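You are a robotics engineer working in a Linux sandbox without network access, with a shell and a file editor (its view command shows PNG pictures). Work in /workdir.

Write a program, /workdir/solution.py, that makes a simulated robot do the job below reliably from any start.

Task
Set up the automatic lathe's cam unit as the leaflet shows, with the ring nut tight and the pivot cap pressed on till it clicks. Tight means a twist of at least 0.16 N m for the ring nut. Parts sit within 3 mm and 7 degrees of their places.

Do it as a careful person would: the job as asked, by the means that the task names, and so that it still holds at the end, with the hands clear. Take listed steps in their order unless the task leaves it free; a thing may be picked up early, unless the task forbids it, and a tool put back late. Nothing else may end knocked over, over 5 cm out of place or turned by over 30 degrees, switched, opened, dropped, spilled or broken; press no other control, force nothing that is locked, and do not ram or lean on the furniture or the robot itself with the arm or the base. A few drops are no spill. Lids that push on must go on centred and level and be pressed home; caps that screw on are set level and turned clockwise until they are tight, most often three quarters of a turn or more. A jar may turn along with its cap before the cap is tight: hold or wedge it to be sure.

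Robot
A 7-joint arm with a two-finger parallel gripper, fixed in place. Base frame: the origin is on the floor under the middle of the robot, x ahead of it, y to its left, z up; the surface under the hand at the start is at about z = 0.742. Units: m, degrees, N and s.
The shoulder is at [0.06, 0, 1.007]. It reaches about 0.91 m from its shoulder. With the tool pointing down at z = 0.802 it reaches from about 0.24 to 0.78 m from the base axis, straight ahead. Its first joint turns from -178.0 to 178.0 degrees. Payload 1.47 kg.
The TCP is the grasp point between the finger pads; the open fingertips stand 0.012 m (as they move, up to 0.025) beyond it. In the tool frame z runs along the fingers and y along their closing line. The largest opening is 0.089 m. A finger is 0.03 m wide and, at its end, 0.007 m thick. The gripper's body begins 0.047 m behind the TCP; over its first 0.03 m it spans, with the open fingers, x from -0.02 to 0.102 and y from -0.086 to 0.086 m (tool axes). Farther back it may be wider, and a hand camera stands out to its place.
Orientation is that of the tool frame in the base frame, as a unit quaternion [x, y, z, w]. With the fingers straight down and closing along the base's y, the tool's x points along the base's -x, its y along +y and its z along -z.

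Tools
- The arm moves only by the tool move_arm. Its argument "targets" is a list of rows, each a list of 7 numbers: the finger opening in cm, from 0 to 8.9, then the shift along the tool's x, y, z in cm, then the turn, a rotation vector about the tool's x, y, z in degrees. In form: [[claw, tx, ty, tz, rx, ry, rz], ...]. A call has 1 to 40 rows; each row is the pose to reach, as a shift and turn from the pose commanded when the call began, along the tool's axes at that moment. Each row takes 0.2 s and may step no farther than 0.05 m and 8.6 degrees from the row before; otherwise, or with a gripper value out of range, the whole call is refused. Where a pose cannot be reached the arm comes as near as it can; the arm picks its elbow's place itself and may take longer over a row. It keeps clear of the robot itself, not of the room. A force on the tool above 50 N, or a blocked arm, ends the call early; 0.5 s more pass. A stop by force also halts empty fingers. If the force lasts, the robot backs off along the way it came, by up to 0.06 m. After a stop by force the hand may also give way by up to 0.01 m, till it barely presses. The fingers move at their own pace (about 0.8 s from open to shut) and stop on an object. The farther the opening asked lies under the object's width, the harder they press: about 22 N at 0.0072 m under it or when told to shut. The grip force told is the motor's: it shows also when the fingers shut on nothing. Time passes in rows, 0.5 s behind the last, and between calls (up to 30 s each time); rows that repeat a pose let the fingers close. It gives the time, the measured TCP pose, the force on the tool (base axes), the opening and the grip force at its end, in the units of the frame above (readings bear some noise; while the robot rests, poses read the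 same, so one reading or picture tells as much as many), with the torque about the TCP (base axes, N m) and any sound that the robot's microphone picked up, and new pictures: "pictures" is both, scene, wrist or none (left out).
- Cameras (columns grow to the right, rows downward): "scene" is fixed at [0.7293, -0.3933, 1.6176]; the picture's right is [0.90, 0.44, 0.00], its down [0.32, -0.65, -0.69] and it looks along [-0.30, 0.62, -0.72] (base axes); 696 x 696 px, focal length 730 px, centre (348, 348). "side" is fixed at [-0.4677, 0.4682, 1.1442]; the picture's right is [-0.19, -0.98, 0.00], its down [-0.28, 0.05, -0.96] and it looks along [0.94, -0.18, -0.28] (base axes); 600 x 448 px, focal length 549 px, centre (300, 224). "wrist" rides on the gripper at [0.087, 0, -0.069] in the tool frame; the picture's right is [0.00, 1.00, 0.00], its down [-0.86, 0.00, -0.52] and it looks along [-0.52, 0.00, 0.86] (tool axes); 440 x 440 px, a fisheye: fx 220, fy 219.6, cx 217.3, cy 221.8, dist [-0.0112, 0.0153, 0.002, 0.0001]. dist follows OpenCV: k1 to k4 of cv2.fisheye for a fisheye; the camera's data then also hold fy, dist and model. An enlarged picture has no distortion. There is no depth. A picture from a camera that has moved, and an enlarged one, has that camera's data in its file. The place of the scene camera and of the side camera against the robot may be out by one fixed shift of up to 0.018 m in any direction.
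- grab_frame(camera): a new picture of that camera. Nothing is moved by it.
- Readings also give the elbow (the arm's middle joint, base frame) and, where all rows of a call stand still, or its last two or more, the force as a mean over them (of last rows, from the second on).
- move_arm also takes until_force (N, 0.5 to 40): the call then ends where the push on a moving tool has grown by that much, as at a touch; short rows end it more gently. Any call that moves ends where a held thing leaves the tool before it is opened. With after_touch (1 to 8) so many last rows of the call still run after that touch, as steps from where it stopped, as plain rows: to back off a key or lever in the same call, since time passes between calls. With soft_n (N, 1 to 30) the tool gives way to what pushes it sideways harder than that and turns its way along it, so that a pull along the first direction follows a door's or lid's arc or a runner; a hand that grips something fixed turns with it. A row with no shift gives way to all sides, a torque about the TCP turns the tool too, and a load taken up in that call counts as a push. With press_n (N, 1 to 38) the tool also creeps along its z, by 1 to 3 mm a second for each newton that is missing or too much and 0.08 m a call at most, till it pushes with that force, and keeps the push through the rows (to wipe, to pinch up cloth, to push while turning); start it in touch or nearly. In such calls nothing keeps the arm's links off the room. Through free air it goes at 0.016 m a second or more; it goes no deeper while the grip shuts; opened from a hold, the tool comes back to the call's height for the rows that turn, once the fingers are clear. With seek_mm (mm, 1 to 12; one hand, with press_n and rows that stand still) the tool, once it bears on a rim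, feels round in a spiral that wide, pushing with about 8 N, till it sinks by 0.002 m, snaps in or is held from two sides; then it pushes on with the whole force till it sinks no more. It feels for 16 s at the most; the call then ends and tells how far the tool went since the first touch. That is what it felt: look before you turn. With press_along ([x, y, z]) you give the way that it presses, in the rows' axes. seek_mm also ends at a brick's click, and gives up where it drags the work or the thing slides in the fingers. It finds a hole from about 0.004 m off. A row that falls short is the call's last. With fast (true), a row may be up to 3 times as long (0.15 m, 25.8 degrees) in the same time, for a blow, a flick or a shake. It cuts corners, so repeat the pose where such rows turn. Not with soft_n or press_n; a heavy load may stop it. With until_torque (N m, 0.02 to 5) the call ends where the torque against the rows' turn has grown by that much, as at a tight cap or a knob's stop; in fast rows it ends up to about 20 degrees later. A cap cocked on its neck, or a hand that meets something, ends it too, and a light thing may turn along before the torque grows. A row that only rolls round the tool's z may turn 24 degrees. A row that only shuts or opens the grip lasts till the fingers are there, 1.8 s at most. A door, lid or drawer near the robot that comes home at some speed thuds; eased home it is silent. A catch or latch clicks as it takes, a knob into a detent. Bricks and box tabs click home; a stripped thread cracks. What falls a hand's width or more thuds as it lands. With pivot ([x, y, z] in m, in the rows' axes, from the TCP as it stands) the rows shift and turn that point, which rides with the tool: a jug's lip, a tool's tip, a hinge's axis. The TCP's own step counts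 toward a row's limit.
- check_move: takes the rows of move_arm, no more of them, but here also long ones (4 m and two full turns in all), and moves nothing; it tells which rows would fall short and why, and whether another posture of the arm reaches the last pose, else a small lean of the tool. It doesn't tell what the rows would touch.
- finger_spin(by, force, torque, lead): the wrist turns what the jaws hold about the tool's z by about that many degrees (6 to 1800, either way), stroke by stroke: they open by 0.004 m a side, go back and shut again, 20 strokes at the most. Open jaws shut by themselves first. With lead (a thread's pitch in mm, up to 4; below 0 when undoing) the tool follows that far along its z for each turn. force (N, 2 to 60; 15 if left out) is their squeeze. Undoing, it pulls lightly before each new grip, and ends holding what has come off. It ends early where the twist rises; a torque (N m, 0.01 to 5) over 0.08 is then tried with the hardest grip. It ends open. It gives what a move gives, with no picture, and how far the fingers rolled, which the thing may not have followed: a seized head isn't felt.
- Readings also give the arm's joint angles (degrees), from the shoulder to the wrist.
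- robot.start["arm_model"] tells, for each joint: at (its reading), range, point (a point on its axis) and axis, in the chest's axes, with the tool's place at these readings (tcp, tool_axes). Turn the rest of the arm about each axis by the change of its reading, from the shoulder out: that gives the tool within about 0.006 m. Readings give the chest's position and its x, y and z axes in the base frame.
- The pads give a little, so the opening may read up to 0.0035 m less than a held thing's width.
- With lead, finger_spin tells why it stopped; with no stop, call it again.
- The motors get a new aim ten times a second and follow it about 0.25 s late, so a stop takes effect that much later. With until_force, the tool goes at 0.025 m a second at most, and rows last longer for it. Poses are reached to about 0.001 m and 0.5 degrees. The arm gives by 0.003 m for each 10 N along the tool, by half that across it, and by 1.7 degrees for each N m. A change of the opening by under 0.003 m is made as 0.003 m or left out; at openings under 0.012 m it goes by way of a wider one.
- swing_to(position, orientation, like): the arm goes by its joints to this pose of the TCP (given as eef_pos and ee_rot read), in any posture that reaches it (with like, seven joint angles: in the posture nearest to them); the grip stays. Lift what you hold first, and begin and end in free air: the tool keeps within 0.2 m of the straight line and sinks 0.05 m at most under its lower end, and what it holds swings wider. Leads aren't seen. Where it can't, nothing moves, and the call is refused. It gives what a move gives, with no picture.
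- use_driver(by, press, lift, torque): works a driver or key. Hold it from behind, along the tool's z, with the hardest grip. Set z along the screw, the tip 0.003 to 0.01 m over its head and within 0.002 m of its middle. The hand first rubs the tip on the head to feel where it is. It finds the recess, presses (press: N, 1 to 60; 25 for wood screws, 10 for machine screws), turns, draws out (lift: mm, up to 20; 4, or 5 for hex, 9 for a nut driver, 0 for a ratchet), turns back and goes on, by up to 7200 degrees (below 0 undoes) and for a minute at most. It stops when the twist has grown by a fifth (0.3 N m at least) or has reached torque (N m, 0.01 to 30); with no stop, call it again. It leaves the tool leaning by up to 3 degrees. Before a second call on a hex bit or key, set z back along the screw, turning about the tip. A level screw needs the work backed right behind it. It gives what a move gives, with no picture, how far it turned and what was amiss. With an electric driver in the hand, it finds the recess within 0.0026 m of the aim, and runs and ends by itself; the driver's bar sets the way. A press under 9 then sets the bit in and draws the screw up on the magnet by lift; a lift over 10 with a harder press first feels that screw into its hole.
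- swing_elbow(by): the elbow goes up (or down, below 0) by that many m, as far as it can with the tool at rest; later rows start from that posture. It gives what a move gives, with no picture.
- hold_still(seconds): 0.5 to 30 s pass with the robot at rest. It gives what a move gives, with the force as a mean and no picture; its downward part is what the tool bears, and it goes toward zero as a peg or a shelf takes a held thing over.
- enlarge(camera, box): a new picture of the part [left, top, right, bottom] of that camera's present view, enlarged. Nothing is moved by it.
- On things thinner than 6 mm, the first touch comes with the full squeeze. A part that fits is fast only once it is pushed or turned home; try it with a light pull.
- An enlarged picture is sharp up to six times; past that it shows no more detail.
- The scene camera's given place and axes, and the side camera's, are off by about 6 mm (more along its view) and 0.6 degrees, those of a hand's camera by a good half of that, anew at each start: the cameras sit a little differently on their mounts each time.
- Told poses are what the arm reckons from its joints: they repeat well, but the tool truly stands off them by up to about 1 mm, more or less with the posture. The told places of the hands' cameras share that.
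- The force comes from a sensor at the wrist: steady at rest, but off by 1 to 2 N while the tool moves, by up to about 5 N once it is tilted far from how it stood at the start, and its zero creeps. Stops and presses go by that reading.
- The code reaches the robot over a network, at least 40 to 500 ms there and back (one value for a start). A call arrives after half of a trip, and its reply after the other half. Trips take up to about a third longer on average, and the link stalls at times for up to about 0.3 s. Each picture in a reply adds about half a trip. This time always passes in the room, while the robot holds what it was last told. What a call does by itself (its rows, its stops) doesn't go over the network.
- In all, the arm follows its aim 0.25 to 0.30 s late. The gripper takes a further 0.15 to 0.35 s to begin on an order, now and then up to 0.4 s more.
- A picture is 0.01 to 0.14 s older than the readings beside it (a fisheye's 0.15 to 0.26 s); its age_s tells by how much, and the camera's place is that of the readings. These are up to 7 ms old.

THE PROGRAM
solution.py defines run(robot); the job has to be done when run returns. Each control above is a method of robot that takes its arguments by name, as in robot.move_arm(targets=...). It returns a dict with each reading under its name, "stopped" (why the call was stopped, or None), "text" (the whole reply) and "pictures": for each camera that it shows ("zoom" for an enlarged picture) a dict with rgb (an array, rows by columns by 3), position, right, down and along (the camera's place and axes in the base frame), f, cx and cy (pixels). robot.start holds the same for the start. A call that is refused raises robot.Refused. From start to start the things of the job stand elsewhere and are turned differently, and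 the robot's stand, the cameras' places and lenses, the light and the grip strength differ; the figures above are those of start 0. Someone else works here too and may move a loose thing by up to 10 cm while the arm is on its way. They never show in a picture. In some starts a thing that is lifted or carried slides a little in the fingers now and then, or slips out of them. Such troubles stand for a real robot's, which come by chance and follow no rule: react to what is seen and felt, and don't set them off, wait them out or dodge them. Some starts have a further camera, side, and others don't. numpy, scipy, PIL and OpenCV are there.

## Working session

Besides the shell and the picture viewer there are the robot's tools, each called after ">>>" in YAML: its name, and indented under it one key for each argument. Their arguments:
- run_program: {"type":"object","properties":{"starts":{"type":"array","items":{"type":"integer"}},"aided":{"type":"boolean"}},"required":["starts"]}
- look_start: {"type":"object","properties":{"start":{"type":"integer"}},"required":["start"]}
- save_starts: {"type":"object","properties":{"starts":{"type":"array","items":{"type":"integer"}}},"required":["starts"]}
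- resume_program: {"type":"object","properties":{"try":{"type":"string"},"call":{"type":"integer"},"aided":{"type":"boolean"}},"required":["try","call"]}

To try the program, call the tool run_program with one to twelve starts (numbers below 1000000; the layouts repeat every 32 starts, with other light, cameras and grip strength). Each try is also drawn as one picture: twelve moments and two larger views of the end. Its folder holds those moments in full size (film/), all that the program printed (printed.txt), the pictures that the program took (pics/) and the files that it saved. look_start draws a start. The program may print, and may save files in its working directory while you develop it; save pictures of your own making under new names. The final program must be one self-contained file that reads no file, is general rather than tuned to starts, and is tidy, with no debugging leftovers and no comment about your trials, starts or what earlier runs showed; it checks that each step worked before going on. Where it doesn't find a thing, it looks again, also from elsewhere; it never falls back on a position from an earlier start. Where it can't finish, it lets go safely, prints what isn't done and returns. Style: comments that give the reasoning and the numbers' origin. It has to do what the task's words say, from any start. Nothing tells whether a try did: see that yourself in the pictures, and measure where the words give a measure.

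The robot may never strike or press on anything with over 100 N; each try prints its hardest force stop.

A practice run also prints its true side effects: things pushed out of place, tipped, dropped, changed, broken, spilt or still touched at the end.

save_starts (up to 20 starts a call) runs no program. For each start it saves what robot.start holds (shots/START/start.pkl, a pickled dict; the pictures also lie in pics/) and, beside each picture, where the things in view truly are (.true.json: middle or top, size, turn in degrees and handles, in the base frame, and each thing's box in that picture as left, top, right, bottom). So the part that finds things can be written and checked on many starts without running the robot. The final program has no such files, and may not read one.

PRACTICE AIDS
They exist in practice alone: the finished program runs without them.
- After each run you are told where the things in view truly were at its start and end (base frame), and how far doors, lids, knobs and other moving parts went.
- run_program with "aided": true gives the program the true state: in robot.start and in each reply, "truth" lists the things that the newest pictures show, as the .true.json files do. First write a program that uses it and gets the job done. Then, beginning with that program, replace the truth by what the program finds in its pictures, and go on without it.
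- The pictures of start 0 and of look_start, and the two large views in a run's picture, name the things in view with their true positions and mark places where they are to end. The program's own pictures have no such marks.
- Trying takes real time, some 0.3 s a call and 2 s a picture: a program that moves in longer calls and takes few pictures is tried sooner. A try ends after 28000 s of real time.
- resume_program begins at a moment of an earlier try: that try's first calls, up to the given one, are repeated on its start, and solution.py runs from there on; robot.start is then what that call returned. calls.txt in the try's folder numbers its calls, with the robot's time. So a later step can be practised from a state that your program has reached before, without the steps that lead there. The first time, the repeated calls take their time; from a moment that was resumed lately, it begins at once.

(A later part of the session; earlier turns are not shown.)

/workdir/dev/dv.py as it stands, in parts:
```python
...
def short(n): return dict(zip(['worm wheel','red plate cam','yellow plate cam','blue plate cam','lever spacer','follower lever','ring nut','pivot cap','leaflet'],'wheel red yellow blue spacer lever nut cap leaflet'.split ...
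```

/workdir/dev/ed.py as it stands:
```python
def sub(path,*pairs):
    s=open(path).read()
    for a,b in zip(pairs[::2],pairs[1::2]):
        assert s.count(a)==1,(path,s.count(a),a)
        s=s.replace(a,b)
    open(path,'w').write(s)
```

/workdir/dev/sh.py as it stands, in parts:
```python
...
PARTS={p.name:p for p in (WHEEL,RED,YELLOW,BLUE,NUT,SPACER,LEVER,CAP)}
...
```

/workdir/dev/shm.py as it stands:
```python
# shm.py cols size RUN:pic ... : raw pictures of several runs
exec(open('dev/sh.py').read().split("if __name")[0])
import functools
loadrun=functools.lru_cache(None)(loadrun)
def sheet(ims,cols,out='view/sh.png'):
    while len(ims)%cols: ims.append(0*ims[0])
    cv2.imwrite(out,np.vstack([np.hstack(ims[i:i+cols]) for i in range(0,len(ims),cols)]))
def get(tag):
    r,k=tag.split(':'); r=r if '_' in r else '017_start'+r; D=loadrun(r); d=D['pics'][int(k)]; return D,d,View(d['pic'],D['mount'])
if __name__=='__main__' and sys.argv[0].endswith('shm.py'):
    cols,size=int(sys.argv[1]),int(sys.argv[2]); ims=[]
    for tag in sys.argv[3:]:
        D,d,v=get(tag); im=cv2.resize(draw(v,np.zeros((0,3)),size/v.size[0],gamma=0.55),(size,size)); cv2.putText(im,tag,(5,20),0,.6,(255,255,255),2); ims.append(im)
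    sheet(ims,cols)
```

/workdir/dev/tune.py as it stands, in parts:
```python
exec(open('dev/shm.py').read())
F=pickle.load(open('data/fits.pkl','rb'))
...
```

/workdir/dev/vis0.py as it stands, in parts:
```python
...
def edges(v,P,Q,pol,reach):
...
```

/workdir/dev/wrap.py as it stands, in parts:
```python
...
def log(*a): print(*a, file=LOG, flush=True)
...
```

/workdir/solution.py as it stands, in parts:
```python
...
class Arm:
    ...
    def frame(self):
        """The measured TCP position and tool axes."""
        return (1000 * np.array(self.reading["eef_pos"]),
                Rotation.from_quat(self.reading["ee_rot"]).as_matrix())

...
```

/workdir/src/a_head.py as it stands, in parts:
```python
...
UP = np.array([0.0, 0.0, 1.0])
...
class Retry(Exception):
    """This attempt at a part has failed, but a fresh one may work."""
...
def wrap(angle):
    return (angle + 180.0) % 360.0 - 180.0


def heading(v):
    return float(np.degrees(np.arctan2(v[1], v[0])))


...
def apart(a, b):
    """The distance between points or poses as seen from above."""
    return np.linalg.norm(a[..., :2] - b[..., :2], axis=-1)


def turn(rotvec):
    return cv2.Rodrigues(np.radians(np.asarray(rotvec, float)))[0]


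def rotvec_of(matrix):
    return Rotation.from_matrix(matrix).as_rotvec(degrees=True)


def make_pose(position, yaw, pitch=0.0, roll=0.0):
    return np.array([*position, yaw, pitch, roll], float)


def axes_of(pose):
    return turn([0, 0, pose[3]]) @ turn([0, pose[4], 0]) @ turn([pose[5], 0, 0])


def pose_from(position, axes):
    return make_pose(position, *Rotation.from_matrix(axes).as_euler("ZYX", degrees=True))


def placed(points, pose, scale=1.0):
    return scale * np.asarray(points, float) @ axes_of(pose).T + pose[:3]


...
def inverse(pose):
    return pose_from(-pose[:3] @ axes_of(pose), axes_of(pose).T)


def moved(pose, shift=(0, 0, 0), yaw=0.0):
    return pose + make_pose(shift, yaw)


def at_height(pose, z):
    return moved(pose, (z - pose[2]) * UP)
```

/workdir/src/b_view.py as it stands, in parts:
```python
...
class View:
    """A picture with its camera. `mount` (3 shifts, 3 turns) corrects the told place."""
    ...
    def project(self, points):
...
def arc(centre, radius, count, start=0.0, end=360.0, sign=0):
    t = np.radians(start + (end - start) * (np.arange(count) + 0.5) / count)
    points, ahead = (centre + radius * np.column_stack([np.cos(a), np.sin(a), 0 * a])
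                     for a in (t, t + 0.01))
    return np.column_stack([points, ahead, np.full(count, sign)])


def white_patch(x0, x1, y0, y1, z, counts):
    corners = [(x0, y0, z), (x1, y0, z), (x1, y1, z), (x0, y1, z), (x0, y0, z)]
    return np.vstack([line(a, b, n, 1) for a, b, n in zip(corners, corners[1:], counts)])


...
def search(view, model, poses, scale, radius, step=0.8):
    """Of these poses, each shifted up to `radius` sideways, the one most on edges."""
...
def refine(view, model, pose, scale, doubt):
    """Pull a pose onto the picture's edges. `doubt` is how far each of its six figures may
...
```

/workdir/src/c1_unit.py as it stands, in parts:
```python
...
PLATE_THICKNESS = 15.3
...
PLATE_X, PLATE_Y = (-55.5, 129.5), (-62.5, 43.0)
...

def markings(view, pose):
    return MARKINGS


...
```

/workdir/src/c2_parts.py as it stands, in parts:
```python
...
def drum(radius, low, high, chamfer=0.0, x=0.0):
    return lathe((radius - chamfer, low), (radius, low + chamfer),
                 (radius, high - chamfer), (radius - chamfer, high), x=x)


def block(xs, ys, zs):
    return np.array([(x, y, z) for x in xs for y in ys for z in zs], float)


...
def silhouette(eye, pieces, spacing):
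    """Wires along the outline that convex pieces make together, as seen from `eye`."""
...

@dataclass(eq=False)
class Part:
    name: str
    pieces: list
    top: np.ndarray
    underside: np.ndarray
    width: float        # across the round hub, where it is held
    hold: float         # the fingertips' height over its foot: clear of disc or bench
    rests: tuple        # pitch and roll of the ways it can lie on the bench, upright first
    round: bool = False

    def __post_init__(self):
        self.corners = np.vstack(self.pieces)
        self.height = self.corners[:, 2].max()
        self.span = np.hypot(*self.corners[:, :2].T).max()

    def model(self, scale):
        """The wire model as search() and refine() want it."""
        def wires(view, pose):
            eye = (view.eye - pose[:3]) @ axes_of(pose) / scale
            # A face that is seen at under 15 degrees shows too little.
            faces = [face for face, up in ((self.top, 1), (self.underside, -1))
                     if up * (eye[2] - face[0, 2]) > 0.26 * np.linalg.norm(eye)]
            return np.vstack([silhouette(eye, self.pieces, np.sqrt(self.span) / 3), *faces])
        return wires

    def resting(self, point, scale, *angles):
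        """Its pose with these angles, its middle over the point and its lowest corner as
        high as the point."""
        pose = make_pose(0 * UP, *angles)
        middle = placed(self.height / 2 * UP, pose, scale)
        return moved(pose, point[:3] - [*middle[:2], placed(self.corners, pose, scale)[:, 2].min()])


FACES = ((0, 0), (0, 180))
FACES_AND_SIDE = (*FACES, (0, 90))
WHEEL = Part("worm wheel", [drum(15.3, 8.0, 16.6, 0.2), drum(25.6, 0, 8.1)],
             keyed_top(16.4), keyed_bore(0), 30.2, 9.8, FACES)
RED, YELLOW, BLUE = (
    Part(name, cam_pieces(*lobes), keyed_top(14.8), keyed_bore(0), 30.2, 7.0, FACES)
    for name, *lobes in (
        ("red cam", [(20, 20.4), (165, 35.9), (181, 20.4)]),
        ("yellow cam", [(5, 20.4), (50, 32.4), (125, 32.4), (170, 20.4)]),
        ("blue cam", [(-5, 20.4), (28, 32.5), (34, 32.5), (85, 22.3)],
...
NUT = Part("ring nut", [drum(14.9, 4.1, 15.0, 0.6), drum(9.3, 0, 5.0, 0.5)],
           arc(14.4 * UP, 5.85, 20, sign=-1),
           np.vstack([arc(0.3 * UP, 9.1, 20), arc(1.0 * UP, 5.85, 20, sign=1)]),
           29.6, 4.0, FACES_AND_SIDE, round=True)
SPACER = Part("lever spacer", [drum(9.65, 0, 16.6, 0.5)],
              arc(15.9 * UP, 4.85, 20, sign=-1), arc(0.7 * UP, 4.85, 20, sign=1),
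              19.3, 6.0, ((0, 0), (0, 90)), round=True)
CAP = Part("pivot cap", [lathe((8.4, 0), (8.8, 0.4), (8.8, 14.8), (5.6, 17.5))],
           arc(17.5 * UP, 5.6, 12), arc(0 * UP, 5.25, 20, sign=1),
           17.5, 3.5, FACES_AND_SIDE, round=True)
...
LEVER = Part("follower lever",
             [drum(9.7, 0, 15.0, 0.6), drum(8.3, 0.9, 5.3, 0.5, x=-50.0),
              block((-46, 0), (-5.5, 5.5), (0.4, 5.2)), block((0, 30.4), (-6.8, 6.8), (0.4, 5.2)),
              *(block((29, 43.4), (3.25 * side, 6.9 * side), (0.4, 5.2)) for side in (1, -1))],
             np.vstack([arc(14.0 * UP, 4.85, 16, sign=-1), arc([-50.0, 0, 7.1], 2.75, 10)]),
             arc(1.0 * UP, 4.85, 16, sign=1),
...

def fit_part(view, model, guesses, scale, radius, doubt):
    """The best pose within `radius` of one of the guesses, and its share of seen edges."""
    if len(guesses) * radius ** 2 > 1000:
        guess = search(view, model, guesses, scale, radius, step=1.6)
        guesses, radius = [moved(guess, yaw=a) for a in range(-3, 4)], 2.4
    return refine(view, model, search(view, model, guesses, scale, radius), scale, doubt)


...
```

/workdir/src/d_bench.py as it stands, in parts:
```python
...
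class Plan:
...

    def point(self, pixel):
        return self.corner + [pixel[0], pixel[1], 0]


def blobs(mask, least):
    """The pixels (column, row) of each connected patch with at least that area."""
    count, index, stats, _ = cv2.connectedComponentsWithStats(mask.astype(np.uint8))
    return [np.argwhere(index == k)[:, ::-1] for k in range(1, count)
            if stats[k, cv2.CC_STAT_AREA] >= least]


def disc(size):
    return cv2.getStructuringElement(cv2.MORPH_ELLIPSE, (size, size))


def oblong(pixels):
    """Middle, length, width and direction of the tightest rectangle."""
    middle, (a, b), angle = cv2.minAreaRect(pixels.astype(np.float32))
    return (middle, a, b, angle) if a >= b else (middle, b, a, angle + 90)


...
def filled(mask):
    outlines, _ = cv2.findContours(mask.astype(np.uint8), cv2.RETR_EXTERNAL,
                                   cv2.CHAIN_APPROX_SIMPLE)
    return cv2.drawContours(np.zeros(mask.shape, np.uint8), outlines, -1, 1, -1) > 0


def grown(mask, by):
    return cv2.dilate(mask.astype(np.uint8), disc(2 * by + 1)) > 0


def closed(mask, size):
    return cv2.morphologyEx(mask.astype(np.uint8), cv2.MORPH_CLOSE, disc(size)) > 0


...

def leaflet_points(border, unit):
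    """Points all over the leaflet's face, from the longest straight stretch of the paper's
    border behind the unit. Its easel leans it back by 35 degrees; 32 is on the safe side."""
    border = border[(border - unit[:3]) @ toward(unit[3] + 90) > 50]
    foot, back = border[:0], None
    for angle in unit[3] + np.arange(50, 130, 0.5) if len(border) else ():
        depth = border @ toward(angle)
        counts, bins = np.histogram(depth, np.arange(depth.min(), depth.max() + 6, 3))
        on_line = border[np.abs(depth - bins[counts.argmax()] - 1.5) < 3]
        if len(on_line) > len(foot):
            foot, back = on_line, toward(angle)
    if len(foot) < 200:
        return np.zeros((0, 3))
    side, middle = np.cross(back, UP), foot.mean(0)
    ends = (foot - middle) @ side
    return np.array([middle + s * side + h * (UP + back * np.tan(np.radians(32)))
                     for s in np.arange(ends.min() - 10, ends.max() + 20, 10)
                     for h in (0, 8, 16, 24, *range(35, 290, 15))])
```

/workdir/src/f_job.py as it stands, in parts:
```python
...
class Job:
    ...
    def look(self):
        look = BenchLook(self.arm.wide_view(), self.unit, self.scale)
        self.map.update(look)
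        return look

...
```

```bash
cd /workdir && cat > /tmp/e.py <<'E'
s=open('src/c2_parts.py').read()
a=s.index('def fit_part')
s=s[:a]+'''# How far the six figures of a pose may be off: lying on a known level, and anyhow.
LYING = np.array([5, 5, 0.02, 10, 0.05, 0.05])
LOOSE = np.array([3, 3, 3, 5, 3, 3])


def best_fit(fits):
    return max(fits, key=lambda fit: fit[1])


def fit_near(view, model, guesses, scale, radius, doubt):
    """The best pose within `radius` of one of the guesses, and its share of seen edges."""
    if len(guesses) * radius ** 2 > 600:
        rough = search(view, model, guesses, scale, radius, step=1.6)
        guesses, radius = [moved(rough, yaw=a) for a in (0, -1.5, 1.5, -3, 3)], 2.4
    return refine(view, model, search(view, model, guesses, scale, radius), scale, doubt)


def fit_resting(view, part, near, scale, radius):
    """The pose and share of a part near that pose on the bench, whichever way it lies."""
    fits = []
    for pitch, roll in part.rests:
        # Yaws that look alike are fitted apart, as only the fine fit can tell between them.
        if part is LEVER:
            groups = [near[3] + end + np.arange(-9, 10, 3) for end in (0, 180)]
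        elif part.round and roll != 90:
            groups = [[0]]
        else:
            groups = np.split(np.arange(0, 360, 6), 6 if part.round else 2)
        for yaws in groups:
            guesses = [part.resting(near, scale, yaw, pitch, roll) for yaw in yaws]
            fits.append(fit_near(view, part.model(scale), guesses, scale, radius, LYING))
    return best_fit(fits)


'''
s=s.replace('''        self.span = np.hypot(*self.corners[:, :2].T).max()

    def model(self, scale):
        """The wire model as search() and refine() want it."""
''','''        self.span = np.hypot(*self.corners[:, :2].T).max()
        self.points = np.vstack([self.corners[::3], silhouette(200 * UP, self.pieces, 4)[:, :3]])

    def model(self, scale, hidden=None):
        """The wire model as search() and refine() want it. `hidden` may tell which of its
        points, in the base frame, are covered by something else."""
''').replace('''            return np.vstack([silhouette(eye, self.pieces, np.sqrt(self.span) / 3), *faces])
''','''            found = np.vstack([silhouette(eye, self.pieces, np.sqrt(self.span) / 3), *faces])
            return found[~hidden(placed(found[:, :3], pose, scale))] if hidden else found
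''')
open('src/c2_parts.py','w').write(s)

s=open('src/d_bench.py').read()
a=s.index('@dataclass(eq=False)\nclass Sighting'); b=s.index('def leaflet_points')
s=s[:a]+'''@dataclass(eq=False)
class Sighting:
    part: Part              # None if its colour and size don't tell
    pose: np.ndarray        # the middle and direction of its patch, on the bench
    points: np.ndarray      # its patch
    core: np.ndarray        # where the patch is thickest


class BenchLook(Plan):
    """What one wide picture shows on the green bench and plate. It goes by hue, which
    shadows and sheen change little: log(green / red) is about 0.3 on the bench, 0 on black
    and grey parts, -0.2 on brass and yellow, -0.55 on the orange cap, -0.8 on the red hub."""

    def __init__(self, view, unit):
        self.eye, self.unit = view.eye, unit
        # Most of what shows of the parts lies about 10 above the bench.
        super().__init__(view, view.eye, 300, unit.bench + 10)
        red, green, blue = np.moveaxis(np.log(cv2.GaussianBlur(self.rgb, (0, 0), 1.2) + 6), 2, 0)
        greenish = self.seen & (green - red > 0.12) & (green - blue > 0.05)
        if not greenish.any():
            raise Retry("the bench is not in view")
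        self.warm = (green - red < 0.1) & (red - blue > 0.55)
        self.bluish = (blue - green > 0.25) & (blue - red > 0.5)
        self.redness = (red - green) / np.maximum(red - blue, 0.1)
        self.paleness = red - np.median(red[greenish])
        other = self.seen & (self.bluish | (green - red < np.median((green - red)[greenish]) / 2))

        # The unit's markings are known by their paleness too, as a part may lie on them.
        pale = closed((self.paleness > 0.25) & ~self.warm, 7)
        markings = self.shadow_of(unit.markings, 4) & grown(pale, 2)
        self.covered = self.shadow_of(unit.pieces, 3)
        other &= ~self.covered & ~markings
        # Floor and leaflet are far larger than any heap of parts.
        self.beyond = self.mask_of(blobs(other, 9000))
        self.top = filled(self.mask_of(sorted(blobs(self.seen & ~self.beyond, 1), key=len)[-1:]))
        # Stains on the bench are under 80 square mm, and glints on edges under 4 wide.
        self.things = self.mask_of(blobs(~closed(~other, 4) & self.top, 80))
        self.sightings = self.sort_out()

    def mask_of(self, patches):
        mask = np.zeros_like(self.seen)
        for pixels in patches:
            mask[pixels[:, 1], pixels[:, 0]] = True
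        return mask

    def pixels_of(self, points):
        """Where points at any height appear in the plan."""
        sight = points - self.eye
        flat = self.eye + sight * (self.corner[2] - self.eye[2]) / sight[..., 2:]
        return np.rint((flat - self.corner)[..., :2]).astype(np.int32)

    def points_of(self, mask, z):
        """A mask's pixels as points, were they at height z."""
        flat = self.point(np.argwhere(mask)[:, ::-1])
        return self.eye + (flat - self.eye) * (z - self.eye[2]) / (self.corner[2] - self.eye[2])

    def shadow_of(self, pieces, margin):
        """The mask of all that these convex pieces cover."""
        mask = np.zeros(self.seen.shape, np.uint8)
        for corners in pieces:
            cv2.fillConvexPoly(mask, cv2.convexHull(self.pixels_of(corners)), 1)
        return grown(mask, margin)

    def read(self, mask, points):
        """A mask's values where these points appear; false outside the plan."""
        pixels = np.clip(self.pixels_of(points) + 1, 0, len(mask) + 1)
        return np.pad(mask, 1)[pixels[..., 1], pixels[..., 0]]

    def patches(self, mask, least):
        """Of each patch that is wholly in view: its pixels, length and width (unscaled)."""
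        rim = grown(~self.top, 3)
        for pixels in blobs(filled(closed(mask, 5)), least):
            if not share_of(rim, pixels):
                yield pixels, *(np.array(oblong(pixels)[1:3]) / self.unit.scale)

    def sighting(self, part, pixels):
        middle, _, _, angle = oblong(pixels)
        pose = at_height(make_pose(self.point(middle), angle), self.unit.bench)
        depth = cv2.distanceTransform(np.uint8(self.mask_of([pixels])), cv2.DIST_L2, 5)
        points = self.point(pixels)
        core = points[np.argmax(depth[pixels[:, 1], pixels[:, 0]] - apart(points, pose) / 15)]
        # The size of a patch tells nothing where the unit may cover some of it.
        return Sighting(None if share_of(grown(self.covered, 2), pixels) else part,
                        pose, points, core)

    def sort_out(self):
        """The coloured parts by hue and width, then what is left by its size."""
        coloured = [(BLUE, p) for p, _, _ in self.patches(self.things & self.bluish, 250)]
        for pixels, _, width in self.patches(self.things & self.warm, 150):
            # Redness is at most 0.3 on brass and yellow, at least 0.37 on orange and red.
            red = share_of(self.redness > 0.33, pixels) > 0.5
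            if width < 24.5:
                coloured.append((CAP if red else SPACER, pixels))
            else:
                coloured.append((RED if red else YELLOW if width < 42 else WHEEL, pixels))
        found, rest = [], self.things.copy()
        for part, pixels in coloured:
            found.append(self.sighting(part, pixels))
            # A cam's grey disc reaches up to 21 beyond its hub.
            rest &= ~grown(self.mask_of([pixels]), 25 if part in (RED, YELLOW, BLUE) else 4)
        for pixels, length, width in self.patches(rest, 150):
            lever, nut = length > 80 and width < 36, length < 44 and width > 26
            found.append(self.sighting(LEVER if lever else NUT if nut else None, pixels))
        return found

    def paper_border(self):
        """Bench points that touch something large and pale."""
        paper = grown(self.beyond & (self.paleness > 0.3), 10)
        return self.points_of(self.top & grown(self.beyond, 3) & paper, self.unit.bench)


class BenchMap:
    """What the looks so far have shown: where things lie and where the bench is bare."""
    CELL = 4

    def __init__(self, unit):
        # The bench within the arm's reach, in the unit's frame.
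        x, y = np.meshgrid(np.arange(-440, 500, self.CELL), np.arange(-320, 220, self.CELL))
        self.points = placed(np.dstack([x, y, 0 * x]), at_height(unit.pose, unit.bench))
        self.plate = unit.over_plate(self.points)
        self.bare = np.zeros_like(self.plate)
        self.sightings = []

    def update(self, look):
        seen = look.read(look.seen & ~look.covered, self.points)
        self.bare[seen] = look.read(look.top & ~look.things, self.points)[seen]
        unsure = grown(~look.seen | look.covered, 12)
        self.sightings = [new for new in look.sightings
                          if apart(self.points, new.pose).min() < self.CELL] + [
            old for old in self.sightings
            if not look.read(~unsure, old.points).all()
            and all(apart(old.pose, new.pose) > 15 for new in look.sightings)]

    def free_spots(self, radius):
        """Points with that much bare bench round them, and how much there is."""
        free = self.CELL * distance_transform_edt(np.pad(self.bare & ~self.plate, 1))[1:-1, 1:-1]
        return self.points[free > radius], free[free > radius]


'''+s[b:]
s=s.replace('''    def point(self, pixel):
        return self.corner + [pixel[0], pixel[1], 0]
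''','''    def point(self, pixels):
        return self.corner + np.insert(np.asarray(pixels, float), 2, 0, axis=-1)
''').replace('''def disc(size):''','''def share_of(mask, pixels):
    return mask[pixels[:, 1], pixels[:, 0]].mean()


def disc(size):''')
open('src/d_bench.py','w').write(s)

s=open('src/c1_unit.py').read()
a=s.index('SHAFT = '); b=s.index('def markings')
s=s[:a]+'''PLATE_X, PLATE_Y, PLATE_THICKNESS = (-55.5, 129.5), (-62.5, 43.0), 15.3
BOLTS = [(x, y, 0) for x in (-43.5, 117.5) for y in (-49.5, 30.5)]
COLLAR = 3.0            # the height of the collars on which the two stacks rest
LABEL, WHITE_LINE = (27.72, 92.64, -60.8, -46.82), (-1.0, 1.0, -52.0, -20.0)
LABEL_MIDDLE = np.array([60.2, -53.8, 0.0])
MARKINGS_MIDDLE = np.array([45.0, -42.0, 0.0])
MARKINGS = np.vstack([white_patch(*LABEL, (24, 10, 24, 10)),
                      white_patch(*WHITE_LINE, (1, 14, 0, 14))])


@dataclass(frozen=True)
class Rod:
    tip: tuple
    radius: float
    collar_radius: float


SHAFT = Rod((0.0, 0.0, 79.5), 9.4, 19.0)
POST = Rod((50.0, -29.8, 75.5), 4.7, 12.0)
PIN = Rod((85.1, -29.8, 60.5), 2.7, 2.7)


class Unit:
    """The plate with all that stands on it, in the base frame."""

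    def __init__(self, pose, scale):
        self.pose, self.scale = pose, scale
        self.bench = pose[2] - PLATE_THICKNESS * scale
        self.stacks = {SHAFT: [], POST: [], PIN: []}
        self.markings = [self.place(block(m[:2], m[2:], [0])) for m in (LABEL, WHITE_LINE)]
        self.pieces = [self.place(drum(8, 0, 6) + at) for at in BOLTS]
        # Points to keep the hand away from, by the rod that they belong to.
        plate = block(np.linspace(*PLATE_X, 38), np.linspace(*PLATE_Y, 22), [0])
        self.points = {None: [self.place(plate), *(bolt[::8] for bolt in self.pieces)]}
        for rod in self.stacks:
            foot, height = np.array([*rod.tip[:2], 0]), rod.tip[2]
            self.pieces += [self.place(foot + drum(rod.radius, 0, height)),
                            self.place(foot + drum(rod.collar_radius, 0, COLLAR))]
            self.points[rod] = [self.place(arc(foot + z * UP, rod.radius, 12)[:, :3])
                                for z in np.linspace(0, height, 12)]

    def place(self, points):
        return placed(points, self.pose, self.scale)

    def over_plate(self, points):
        x, y, _ = np.moveaxis(placed(points, inverse(self.pose)) / self.scale, -1, 0)
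        return (PLATE_X[0] < x) & (x < PLATE_X[1]) & (PLATE_Y[0] < y) & (y < PLATE_Y[1])

    def seat(self, rod):
        """The pose of the next part on a rod."""
        z = COLLAR + sum(part.height for part in self.stacks[rod])
        return make_pose(self.place((*rod.tip[:2], z)), self.pose[3])

    def add(self, part, rod):
        self.pieces += [placed(piece, self.seat(rod), self.scale) for piece in part.pieces]
        self.points[rod].append(placed(part.points, self.seat(rod), self.scale))
        self.stacks[rod].append(part)


'''+s[b:]
open('src/c3_unit.py','w').write(s)
import os; os.remove('src/c1_unit.py')
import sys; sys.path.insert(0,'dev')
from ed import sub
sub('src/b_view.py','''def white_patch(x0, x1, y0, y1, z, counts):
    corners = [(x0, y0, z), (x1, y0, z), (x1, y1, z), (x0, y1, z), (x0, y0, z)]''','''def white_patch(x0, x1, y0, y1, counts):
    corners = [(x0, y0, 0), (x1, y0, 0), (x1, y1, 0), (x0, y1, 0), (x0, y0, 0)]''')
E
python3 /tmp/e.py
cat > src/e_arm.py <<'E'
# ---------------------------------------------------------------- the arm

# The hand's frame is the tool's turned over: x toward the camera, y along the closing line,
# z from the TCP toward the wrist. So its pitch and roll are 0 with the fingers down, and a
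# pitch above 0 lowers the camera.
TURNED_OVER = np.array([1.0, -1.0, -1.0])
OPEN = 89.0
WRIST_LIMIT = 140.0     # the last joint ends at 175; beyond 140 the elbow starts to wander


def tip_length(gap):
    """How far the fingertips stand beyond the TCP (measured by touching the bench)."""
    return float(np.interp(gap, [20, 30, 38, 45, 60, 89], [24.8, 24.4, 23.8, 23.1, 20.6, 11.8]))


def hand_boxes(gap):
    """The hand as boxes, measured in pictures: x from and to, half width, lower end."""
    tips, half = -tip_length(gap), gap / 2
    return [(-15, 15, half + 7, tips), (-8, 8, half + 13, tips + 8),             # pads, backing
            (-13, 13, half + 32, tips + 40), (-13, 13, half + 47, tips + 55),    # finger links
            (-28, 28, 52, 47), (0, 112, 18, 50), (-60, 0, 52, 85)]       # body, camera, plug


def hand_corners(gap):
    return np.vstack([block((x0, x1), (-half, half), [z]) for x0, x1, half, z in hand_boxes(gap)])


def clearance(points, hand, gap):
    """The least distance of points from the hand and its way in; below 0 inside it."""
    x, y, z = ((points - hand[:3]) @ axes_of(hand)).T
    out = np.array([[np.maximum(x0 - x, x - x1), np.abs(y) - half, low - z]
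                    for x0, x1, half, low in hand_boxes(gap)])
    distances = np.linalg.norm(np.maximum(out, 0), axis=1) + np.minimum(out.max(1), 0)
    return distances.min(initial=np.inf)


def hand_at(point, width, yaw, pitch=0.0, shift=0.0):
    """The hand's pose for closing on a thing of that width, with the pads' lowest corner as
    high as the point and their middle `shift` from it toward the camera."""
    x, _, z = axes_of(make_pose(point, yaw, pitch)).T
    tips = point + shift * x + (15 * abs(x[2]) - shift * x[2]) * UP
    return make_pose(tips + tip_length(width) * z, yaw, pitch)


class Arm:
    """Moves in the base frame. The joints stick by about half a millimetre, so the commanded
    pose, the aim, is kept here rather than taken from the readings."""

    def __init__(self, robot):
        self.robot = robot
        self.reading = start = robot.start
        self.lens = start["pictures"]["wrist"]
        self.mount = np.zeros(6)
        self.heard = []
        self.opening = min(OPEN, self.gap)
        model, chest = start["arm_model"], np.array(start["chest axes"])
        self.start_angles = np.array(model["at"])
        self.joint_points = 1000 * (start["chest position"] + np.array(model["point"]) @ chest)
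        self.joint_axes = np.array(model["axis"]) @ chest
        self.shoulder = self.joint_points[0]
        self.aim = self.start_pose = self.pose

    @property
    def gap(self):
        return 1000 * self.reading["finger_gap"]

    @property
    def pose(self):
        """The hand's measured pose."""
        return pose_from(1000 * np.array(self.reading["eef_pos"]),
                         Rotation.from_quat(self.reading["ee_rot"]).as_matrix() * TURNED_OVER)

    def holds(self):
        """Grips are asked 8 or more too narrow, of which the pads give up to 3.5."""
        return self.gap > self.opening + 2.5

    def bearing(self, point):
        return heading(point[:2] - self.shoulder[:2])

    def radius(self, point):
        return apart(point, self.shoulder)

    def wrist_angle(self, hand):
        """The last joint's angle with the hand at this place and yaw."""
        return wrap(self.bearing(hand) - hand[3])

    def with_wrist_at(self, hand, angle):
        return moved(hand, yaw=self.wrist_angle(hand) - angle)

    def forward(self, angles):
        position, axes = self.start_pose[:3], axes_of(self.start_pose)
        for k in reversed(range(7)):
            change = turn(self.joint_axes[k] * (angles[k] - self.start_angles[k]))
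            position = change @ (position - self.joint_points[k]) + self.joint_points[k]
            axes = change @ axes
        return position, axes

    def posture(self, hand):
        """Joint angles for a pose with the elbow straight up (third joint at 0)."""
        def errors(angles):
            at, axes = self.forward(np.insert(angles, 2, 0))
            return np.concatenate([at - hand[:3], 200 * (axes - axes_of(hand)).ravel()])

        guess = [self.bearing(hand), 20, 90, 0, 65, self.wrist_angle(hand)]
        return np.insert(least_squares(errors, guess, method="lm").x, 2, 0)

    def reaches(self, hand):
        """From the arm's model: the wrist's middle lies 247 behind the TCP and 76 aside, and
        at most 649 from the shoulder; 12 less keeps the elbow bent."""
        span = placed(self.shoulder, inverse(hand)) - 247 * UP
        return 220 < np.hypot(span[2], np.hypot(*span[:2]) - 76) < 637

    def way(self, start, goal, step):
        """Poses along the straight way, within a row's limits of each other; the wrist turns
        the way round that its joint allows."""
        change = goal - start
        change[3] = (wrap(self.bearing(goal) - self.bearing(start))
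                     + self.wrist_angle(start) - self.wrist_angle(goal))
        count = np.ceil(max(1, np.linalg.norm(change[:3]) / step, np.linalg.norm(change[3:]) / 8))
        return [start + k / count * change for k in np.arange(1, count + 1)]

    def call(self, control, **arguments):
        self.reading = getattr(self.robot, control)(**arguments)
        self.heard += [line for line in self.reading["text"].splitlines() if "heard" in line]

    def send(self, poses, **options):
        axes = axes_of(self.aim)
        rows = [[self.opening / 10, *((pose - self.aim)[:3] @ axes * TURNED_OVER / 10).tolist(),
                 *(rotvec_of(axes.T @ axes_of(pose)) * TURNED_OVER).tolist()] for pose in poses]
        self.call("move_arm", targets=rows, **options)

    def move(self, *goals, step=35.0, **options):
        """Go straight from pose to pose. False if the move was stopped or fell short."""
        poses = [pose for start, goal in zip((self.aim, *goals), goals)
                 for pose in self.way(start, goal, step)]
        # 20 rows turn less than half a turn, which keeps the rotation vectors unambiguous.
        for first in range(0, len(poses), 20):
            batch = poses[first:first + 20]
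            self.send(batch, **options)
            if self.reading["stopped"] or np.linalg.norm((self.pose - batch[-1])[:3]) > 8:
                self.note_stop(batch[-1])
                return False
            self.aim = batch[-1]
        return True

    def note_stop(self, goal):
        """After a stop on a straight way the aim lies on it, as far along as the hand got."""
        way, done = goal - self.aim, (self.pose - self.aim)[:3]
        way = way * (way[:3] @ done) / max(way[:3] @ way[:3], 1e-9)
        straight = np.linalg.norm((goal - self.aim)[3:]) < 0.5
        self.aim = self.aim + way if straight and np.linalg.norm(way[:3] - done) < 3 else self.pose

    def to_height(self, z, **options):
        return self.move(at_height(self.aim, z), **options)

    def push(self, shift):
        """Shift the aim while the hand bears on something, and give the force."""
        goal = moved(self.aim, shift)
        self.send([goal])
        self.aim = self.pose if self.reading["stopped"] else goal
        return np.array(self.reading["wrist_force"])

    def swing(self, hand):
        """Go by the joints, elbow up. This also makes the aim exactly known."""
        self.call("swing_to", position=(hand[:3] / 1000).tolist(),
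                  orientation=Rotation.from_matrix(axes_of(hand) * TURNED_OVER).as_quat().tolist(),
                  like=self.posture(hand).tolist())
        self.aim = self.pose if self.reading["stopped"] else hand

    def grip(self, opening):
        self.opening = float(np.clip(opening, 0, OPEN))
        self.send([self.aim] * 2)

    def rest(self):
        """Let the arm settle (a picture is up to 0.26 s old) and give the mean force."""
        self.call("hold_still", seconds=0.5)
        return np.array(self.reading["mean force"])

    def wide_view(self):
        self.rest()
        return View(self.robot.grab_frame(camera="wrist")["pictures"]["wrist"], self.mount)

    def close_view(self, point, radius):
        """An enlarged picture of the ball round a point."""
        self.rest()
        # The camera rides on the hand, so the start's camera data serve for aiming.
        lens = View(self.lens, self.mount)
        point = placed(placed(point[:3], inverse(self.pose)), self.start_pose)
        # Pictures get no sharper beyond 6 times.
        half = np.clip(lens.focal[0] * radius / np.linalg.norm(point - lens.eye),
                       lens.size[0] / 12, lens.size[0] / 3)
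        middle = np.clip(lens.project(point), half, lens.size - half)
        box = np.rint([*(middle - half), *(middle + half)]).astype(int).tolist()
        return View(self.robot.enlarge(camera="wrist", box=box)["pictures"]["zoom"], self.mount)


E
mv src/f_job.py old/f_job1.py
cat > dev/t4.py <<'E'
# detector on the wide pictures of aided runs
exec(open('dev/shm.py').read())
import collections
NAME=lambda t:t['name'].replace('plate ','')
def unit_at(D,T):
    U=Unit(D['unit'],D['scale']); loose=[]
    for t in sorted(T,key=lambda t:t['centre'][2]):
        if t['name']=='leaflet': continue
        c=1000*np.array(t['centre']); P=PARTS[NAME(t)]
        for rod in (SHAFT,POST):
            if apart(c,U.seat(rod))<11 and abs(c[2]-U.seat(rod)[2]-8)<4: U.add(P,rod); break
        else: loose.append((P,c,t['tilt']))
    return U,loose
def pic(L):
    im=(255*(L.rgb[...,::-1]/255)**.7).astype(np.uint8).copy(); im[~L.seen]//=3
    for m,c in ((L.beyond,(0,0,255)),(L.covered,(255,255,0)),(L.things,(255,0,255))): im[grown(m,1)&~m]=c
    im=im[::-1].copy()
    for g in L.sightings: u=L.pixels_of(g.core); cv2.circle(im,(int(u[0]),599-int(u[1])),2,(0,255,0),-1); cv2.putText(im,g.part.name.split()[-1 if 'cam' not in g.part.name else 0] if g.part else '?',(int(u[0])+12,599-int(u[1])),0,.6,(255,255,255),1)
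    return im
if sys.argv[0].endswith('t4.py'):
  if ':' in sys.argv[1]:
    ims=[]
    for tag in sys.argv[1:]:
        D,d,v=get(tag); ims.append(cv2.resize(pic(BenchLook(v,unit_at(D,d['truth'])[0])),(480,480),interpolation=cv2.INTER_AREA))
    sheet(ims,3)
  else:
   for r in sorted(glob.glob('runs/'+sys.argv[1])):
    D=loadrun(r[5:]); C=collections.Counter(); bad=collections.defaultdict(list); t0=time.time()
    if D['unit'] is None: continue
    for k,d in list(enumerate(D['pics']))[5:]:
        if d['cam']!='wrist' or not d['truth']: continue
        U,loose=unit_at(D,d['truth']); L=BenchLook(View(d['pic'],D['mount']),U); used=set(); C['looks']+=1
        for P,c,tilt in loose:
            near=[g for g in L.sightings if apart(g.pose,c)<16 or apart(g.points,c).min()<8]; used|=set(near)
            if not L.read(L.seen,arc(c,P.span+10,8)[:,:3]).all(): continue
            kind='ok' if any(g.part is P for g in near) else 'unknown' if any(g.part is None for g in near) else 'wrong' if near else 'miss'
            C[kind]+=1
            if kind in('wrong','miss'): bad[kind,P.name[:7],tilt].append(k)
        for g in L.sightings:
            if g not in used and all(apart(g.pose,c)>P.span+10 for P,c,_ in loose): C['spur']+=1; bad['spur',g.part and g.part.name[:7],*(20*(placed(g.pose[:3],inverse(U.pose))[:2]/20).round()).astype(int).tolist()].append(k)
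    print(r[5:],dict(C),'; '.join(f'{" ".join(map(str,a))} {b[:3]}x{len(b)}' for a,b in bad.items()),round((time.time()-t0)/C['looks'],2)); loadrun.cache_clear()
E
export OMP_NUM_THREADS=1; python3 dev/t4.py '01[345]*' > /tmp/t1.txt & python3 dev/t4.py '017*'; wait; cat /tmp/t1.txt
```

```text
017_start0 {'looks': 62, 'ok': 152, 'spur': 1, 'miss': 29, 'unknown': 22} spur None 200 200 [10]x1; miss worm wh 180 [15, 17, 19]x28; miss pivot c 0 [19]x1 0.09
017_start11 {'looks': 72, 'ok': 131, 'spur': 3, 'unknown': 92, 'miss': 5} spur None -140 240 [7]x1; spur None 200 180 [10]x1; spur None -620 -180 [34]x1; miss yellow  143 [44]x1; miss blue ca 180 [79, 128]x2; miss ring nu 0 [79, 90]x2 0.08
017_start13 {'looks': 73, 'ok': 160, 'unknown': 69, 'spur': 3, 'miss': 5, 'wrong': 1} spur lever s -60 -320 [32]x1; spur None 120 220 [85, 115]x2; miss red cam 0 [103]x1; miss pivot c 90 [133, 135, 137]x4; wrong lever s 2 [139]x1 0.09
017_start2 {'looks': 24, 'ok': 57, 'unknown': 11, 'miss': 2, 'spur': 1} miss blue ca 180 [45]x1; spur ring nu -60 140 [47]x1; miss yellow  170 [48]x1 0.09
017_start4 {'looks': 71, 'ok': 149, 'spur': 1, 'unknown': 110, 'miss': 12} spur None 180 180 [10]x1; miss ring nu 90 [96, 98, 100]x11; miss worm wh 0 [100]x1 0.1
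017_start5 {'looks': 28, 'ok': 73, 'spur': 1, 'unknown': 9} spur None 200 200 [10]x1 0.11
017_start7 {'looks': 65, 'ok': 141, 'miss': 27, 'unknown': 76, 'wrong': 17, 'spur': 2} miss lever s 0 [7]x1; miss red cam 167 [32]x1; miss red cam 180 [43, 58, 96]x9; miss yellow  180 [43, 133]x2; wrong lever s 90 [69, 71, 73]x17; miss worm wh 180 [82, 88, 96]x6; miss lever s 90 [96, 106, 107]x4; miss followe 0 [106, 107]x2; miss ring nu 157 [108, 123]x2; spur None -60 -20 [108]x1; spur followe 120 200 [112]x1 0.09
017_start9 {'looks': 105, 'ok': 271, 'spur': 10, 'unknown': 85, 'miss': 9, 'wrong': 8} spur None -160 200 [7, 166]x2; spur None 200 200 [10, 172]x2; spur pivot c 140 220 [109]x1; spur None 160 240 [109]x1; spur None 100 260 [109]x1; miss worm wh 0 [116]x1; miss followe 154 [121, 125, 138]x6; spur None -80 -40 [127]x1; spur None -60 -40 [133, 140]x2; miss followe 90 [154, 155]x2; wrong followe 154 [160]x1; wrong pivot c 0 [161, 163, 164]x6; wrong worm wh 0 [167]x1 0.09
013_start0 {'looks': 41, 'ok': 65, 'spur': 1} spur None 200 200 [10]x1 0.08
013_start10 {'looks': 17, 'ok': 35}  0.08
013_start5 {'looks': 18, 'ok': 36, 'spur': 1} spur None 200 200 [10]x1 0.08
013_start9 {'looks': 16, 'ok': 28, 'spur': 2} spur None -160 200 [7]x1; spur None 200 200 [10]x1 0.08
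014_start0 {'looks': 26, 'ok': 34, 'spur': 1} spur None 200 200 [10]x1 0.08
014_start1 {'looks': 20, 'ok': 32, 'spur': 2} spur None -80 140 [17]x1; spur None 300 -40 [54]x1 0.08
014_start2 {'looks': 16, 'ok': 38}  0.08
014_start3 {'looks': 27, 'ok': 59, 'unknown': 1, 'miss': 1} miss blue ca 0 [49]x1 0.08
014_start6 {'looks': 25, 'ok': 39, 'unknown': 1}  0.08
014_start7 {'looks': 16, 'ok': 36, 'miss': 1} miss lever s 0 [7]x1 0.08
015_start1 {'looks': 23, 'ok': 37, 'spur': 3} spur None -80 140 [17, 21]x2; spur None -600 -180 [20]x1 0.08
015_start11 {'looks': 20, 'ok': 42, 'spur': 3} spur None -140 240 [7]x1; spur None 200 180 [10]x1; spur None -620 -180 [26]x1 0.08
015_start12 {'looks': 20, 'ok': 46, 'spur': 2, 'unknown': 3} spur None -140 200 [7]x1; spur None 260 220 [10]x1 0.09
015_start14 {'looks': 27, 'ok': 58}  0.09
015_start15 {'looks': 26, 'ok': 39, 'unknown': 5, 'spur': 1} spur None 200 220 [10]x1 0.08
015_start3 {'looks': 25, 'ok': 67, 'unknown': 1}  0.09
015_start8 {'looks': 42, 'ok': 56}  0.08
```

```bash
cd /workdir && python3 dev/t4.py 0:10 0:15 11:44 13:133 4:96 9:121 014_start1:54 014_start1:17 7:69
```

```text
(no output)
```

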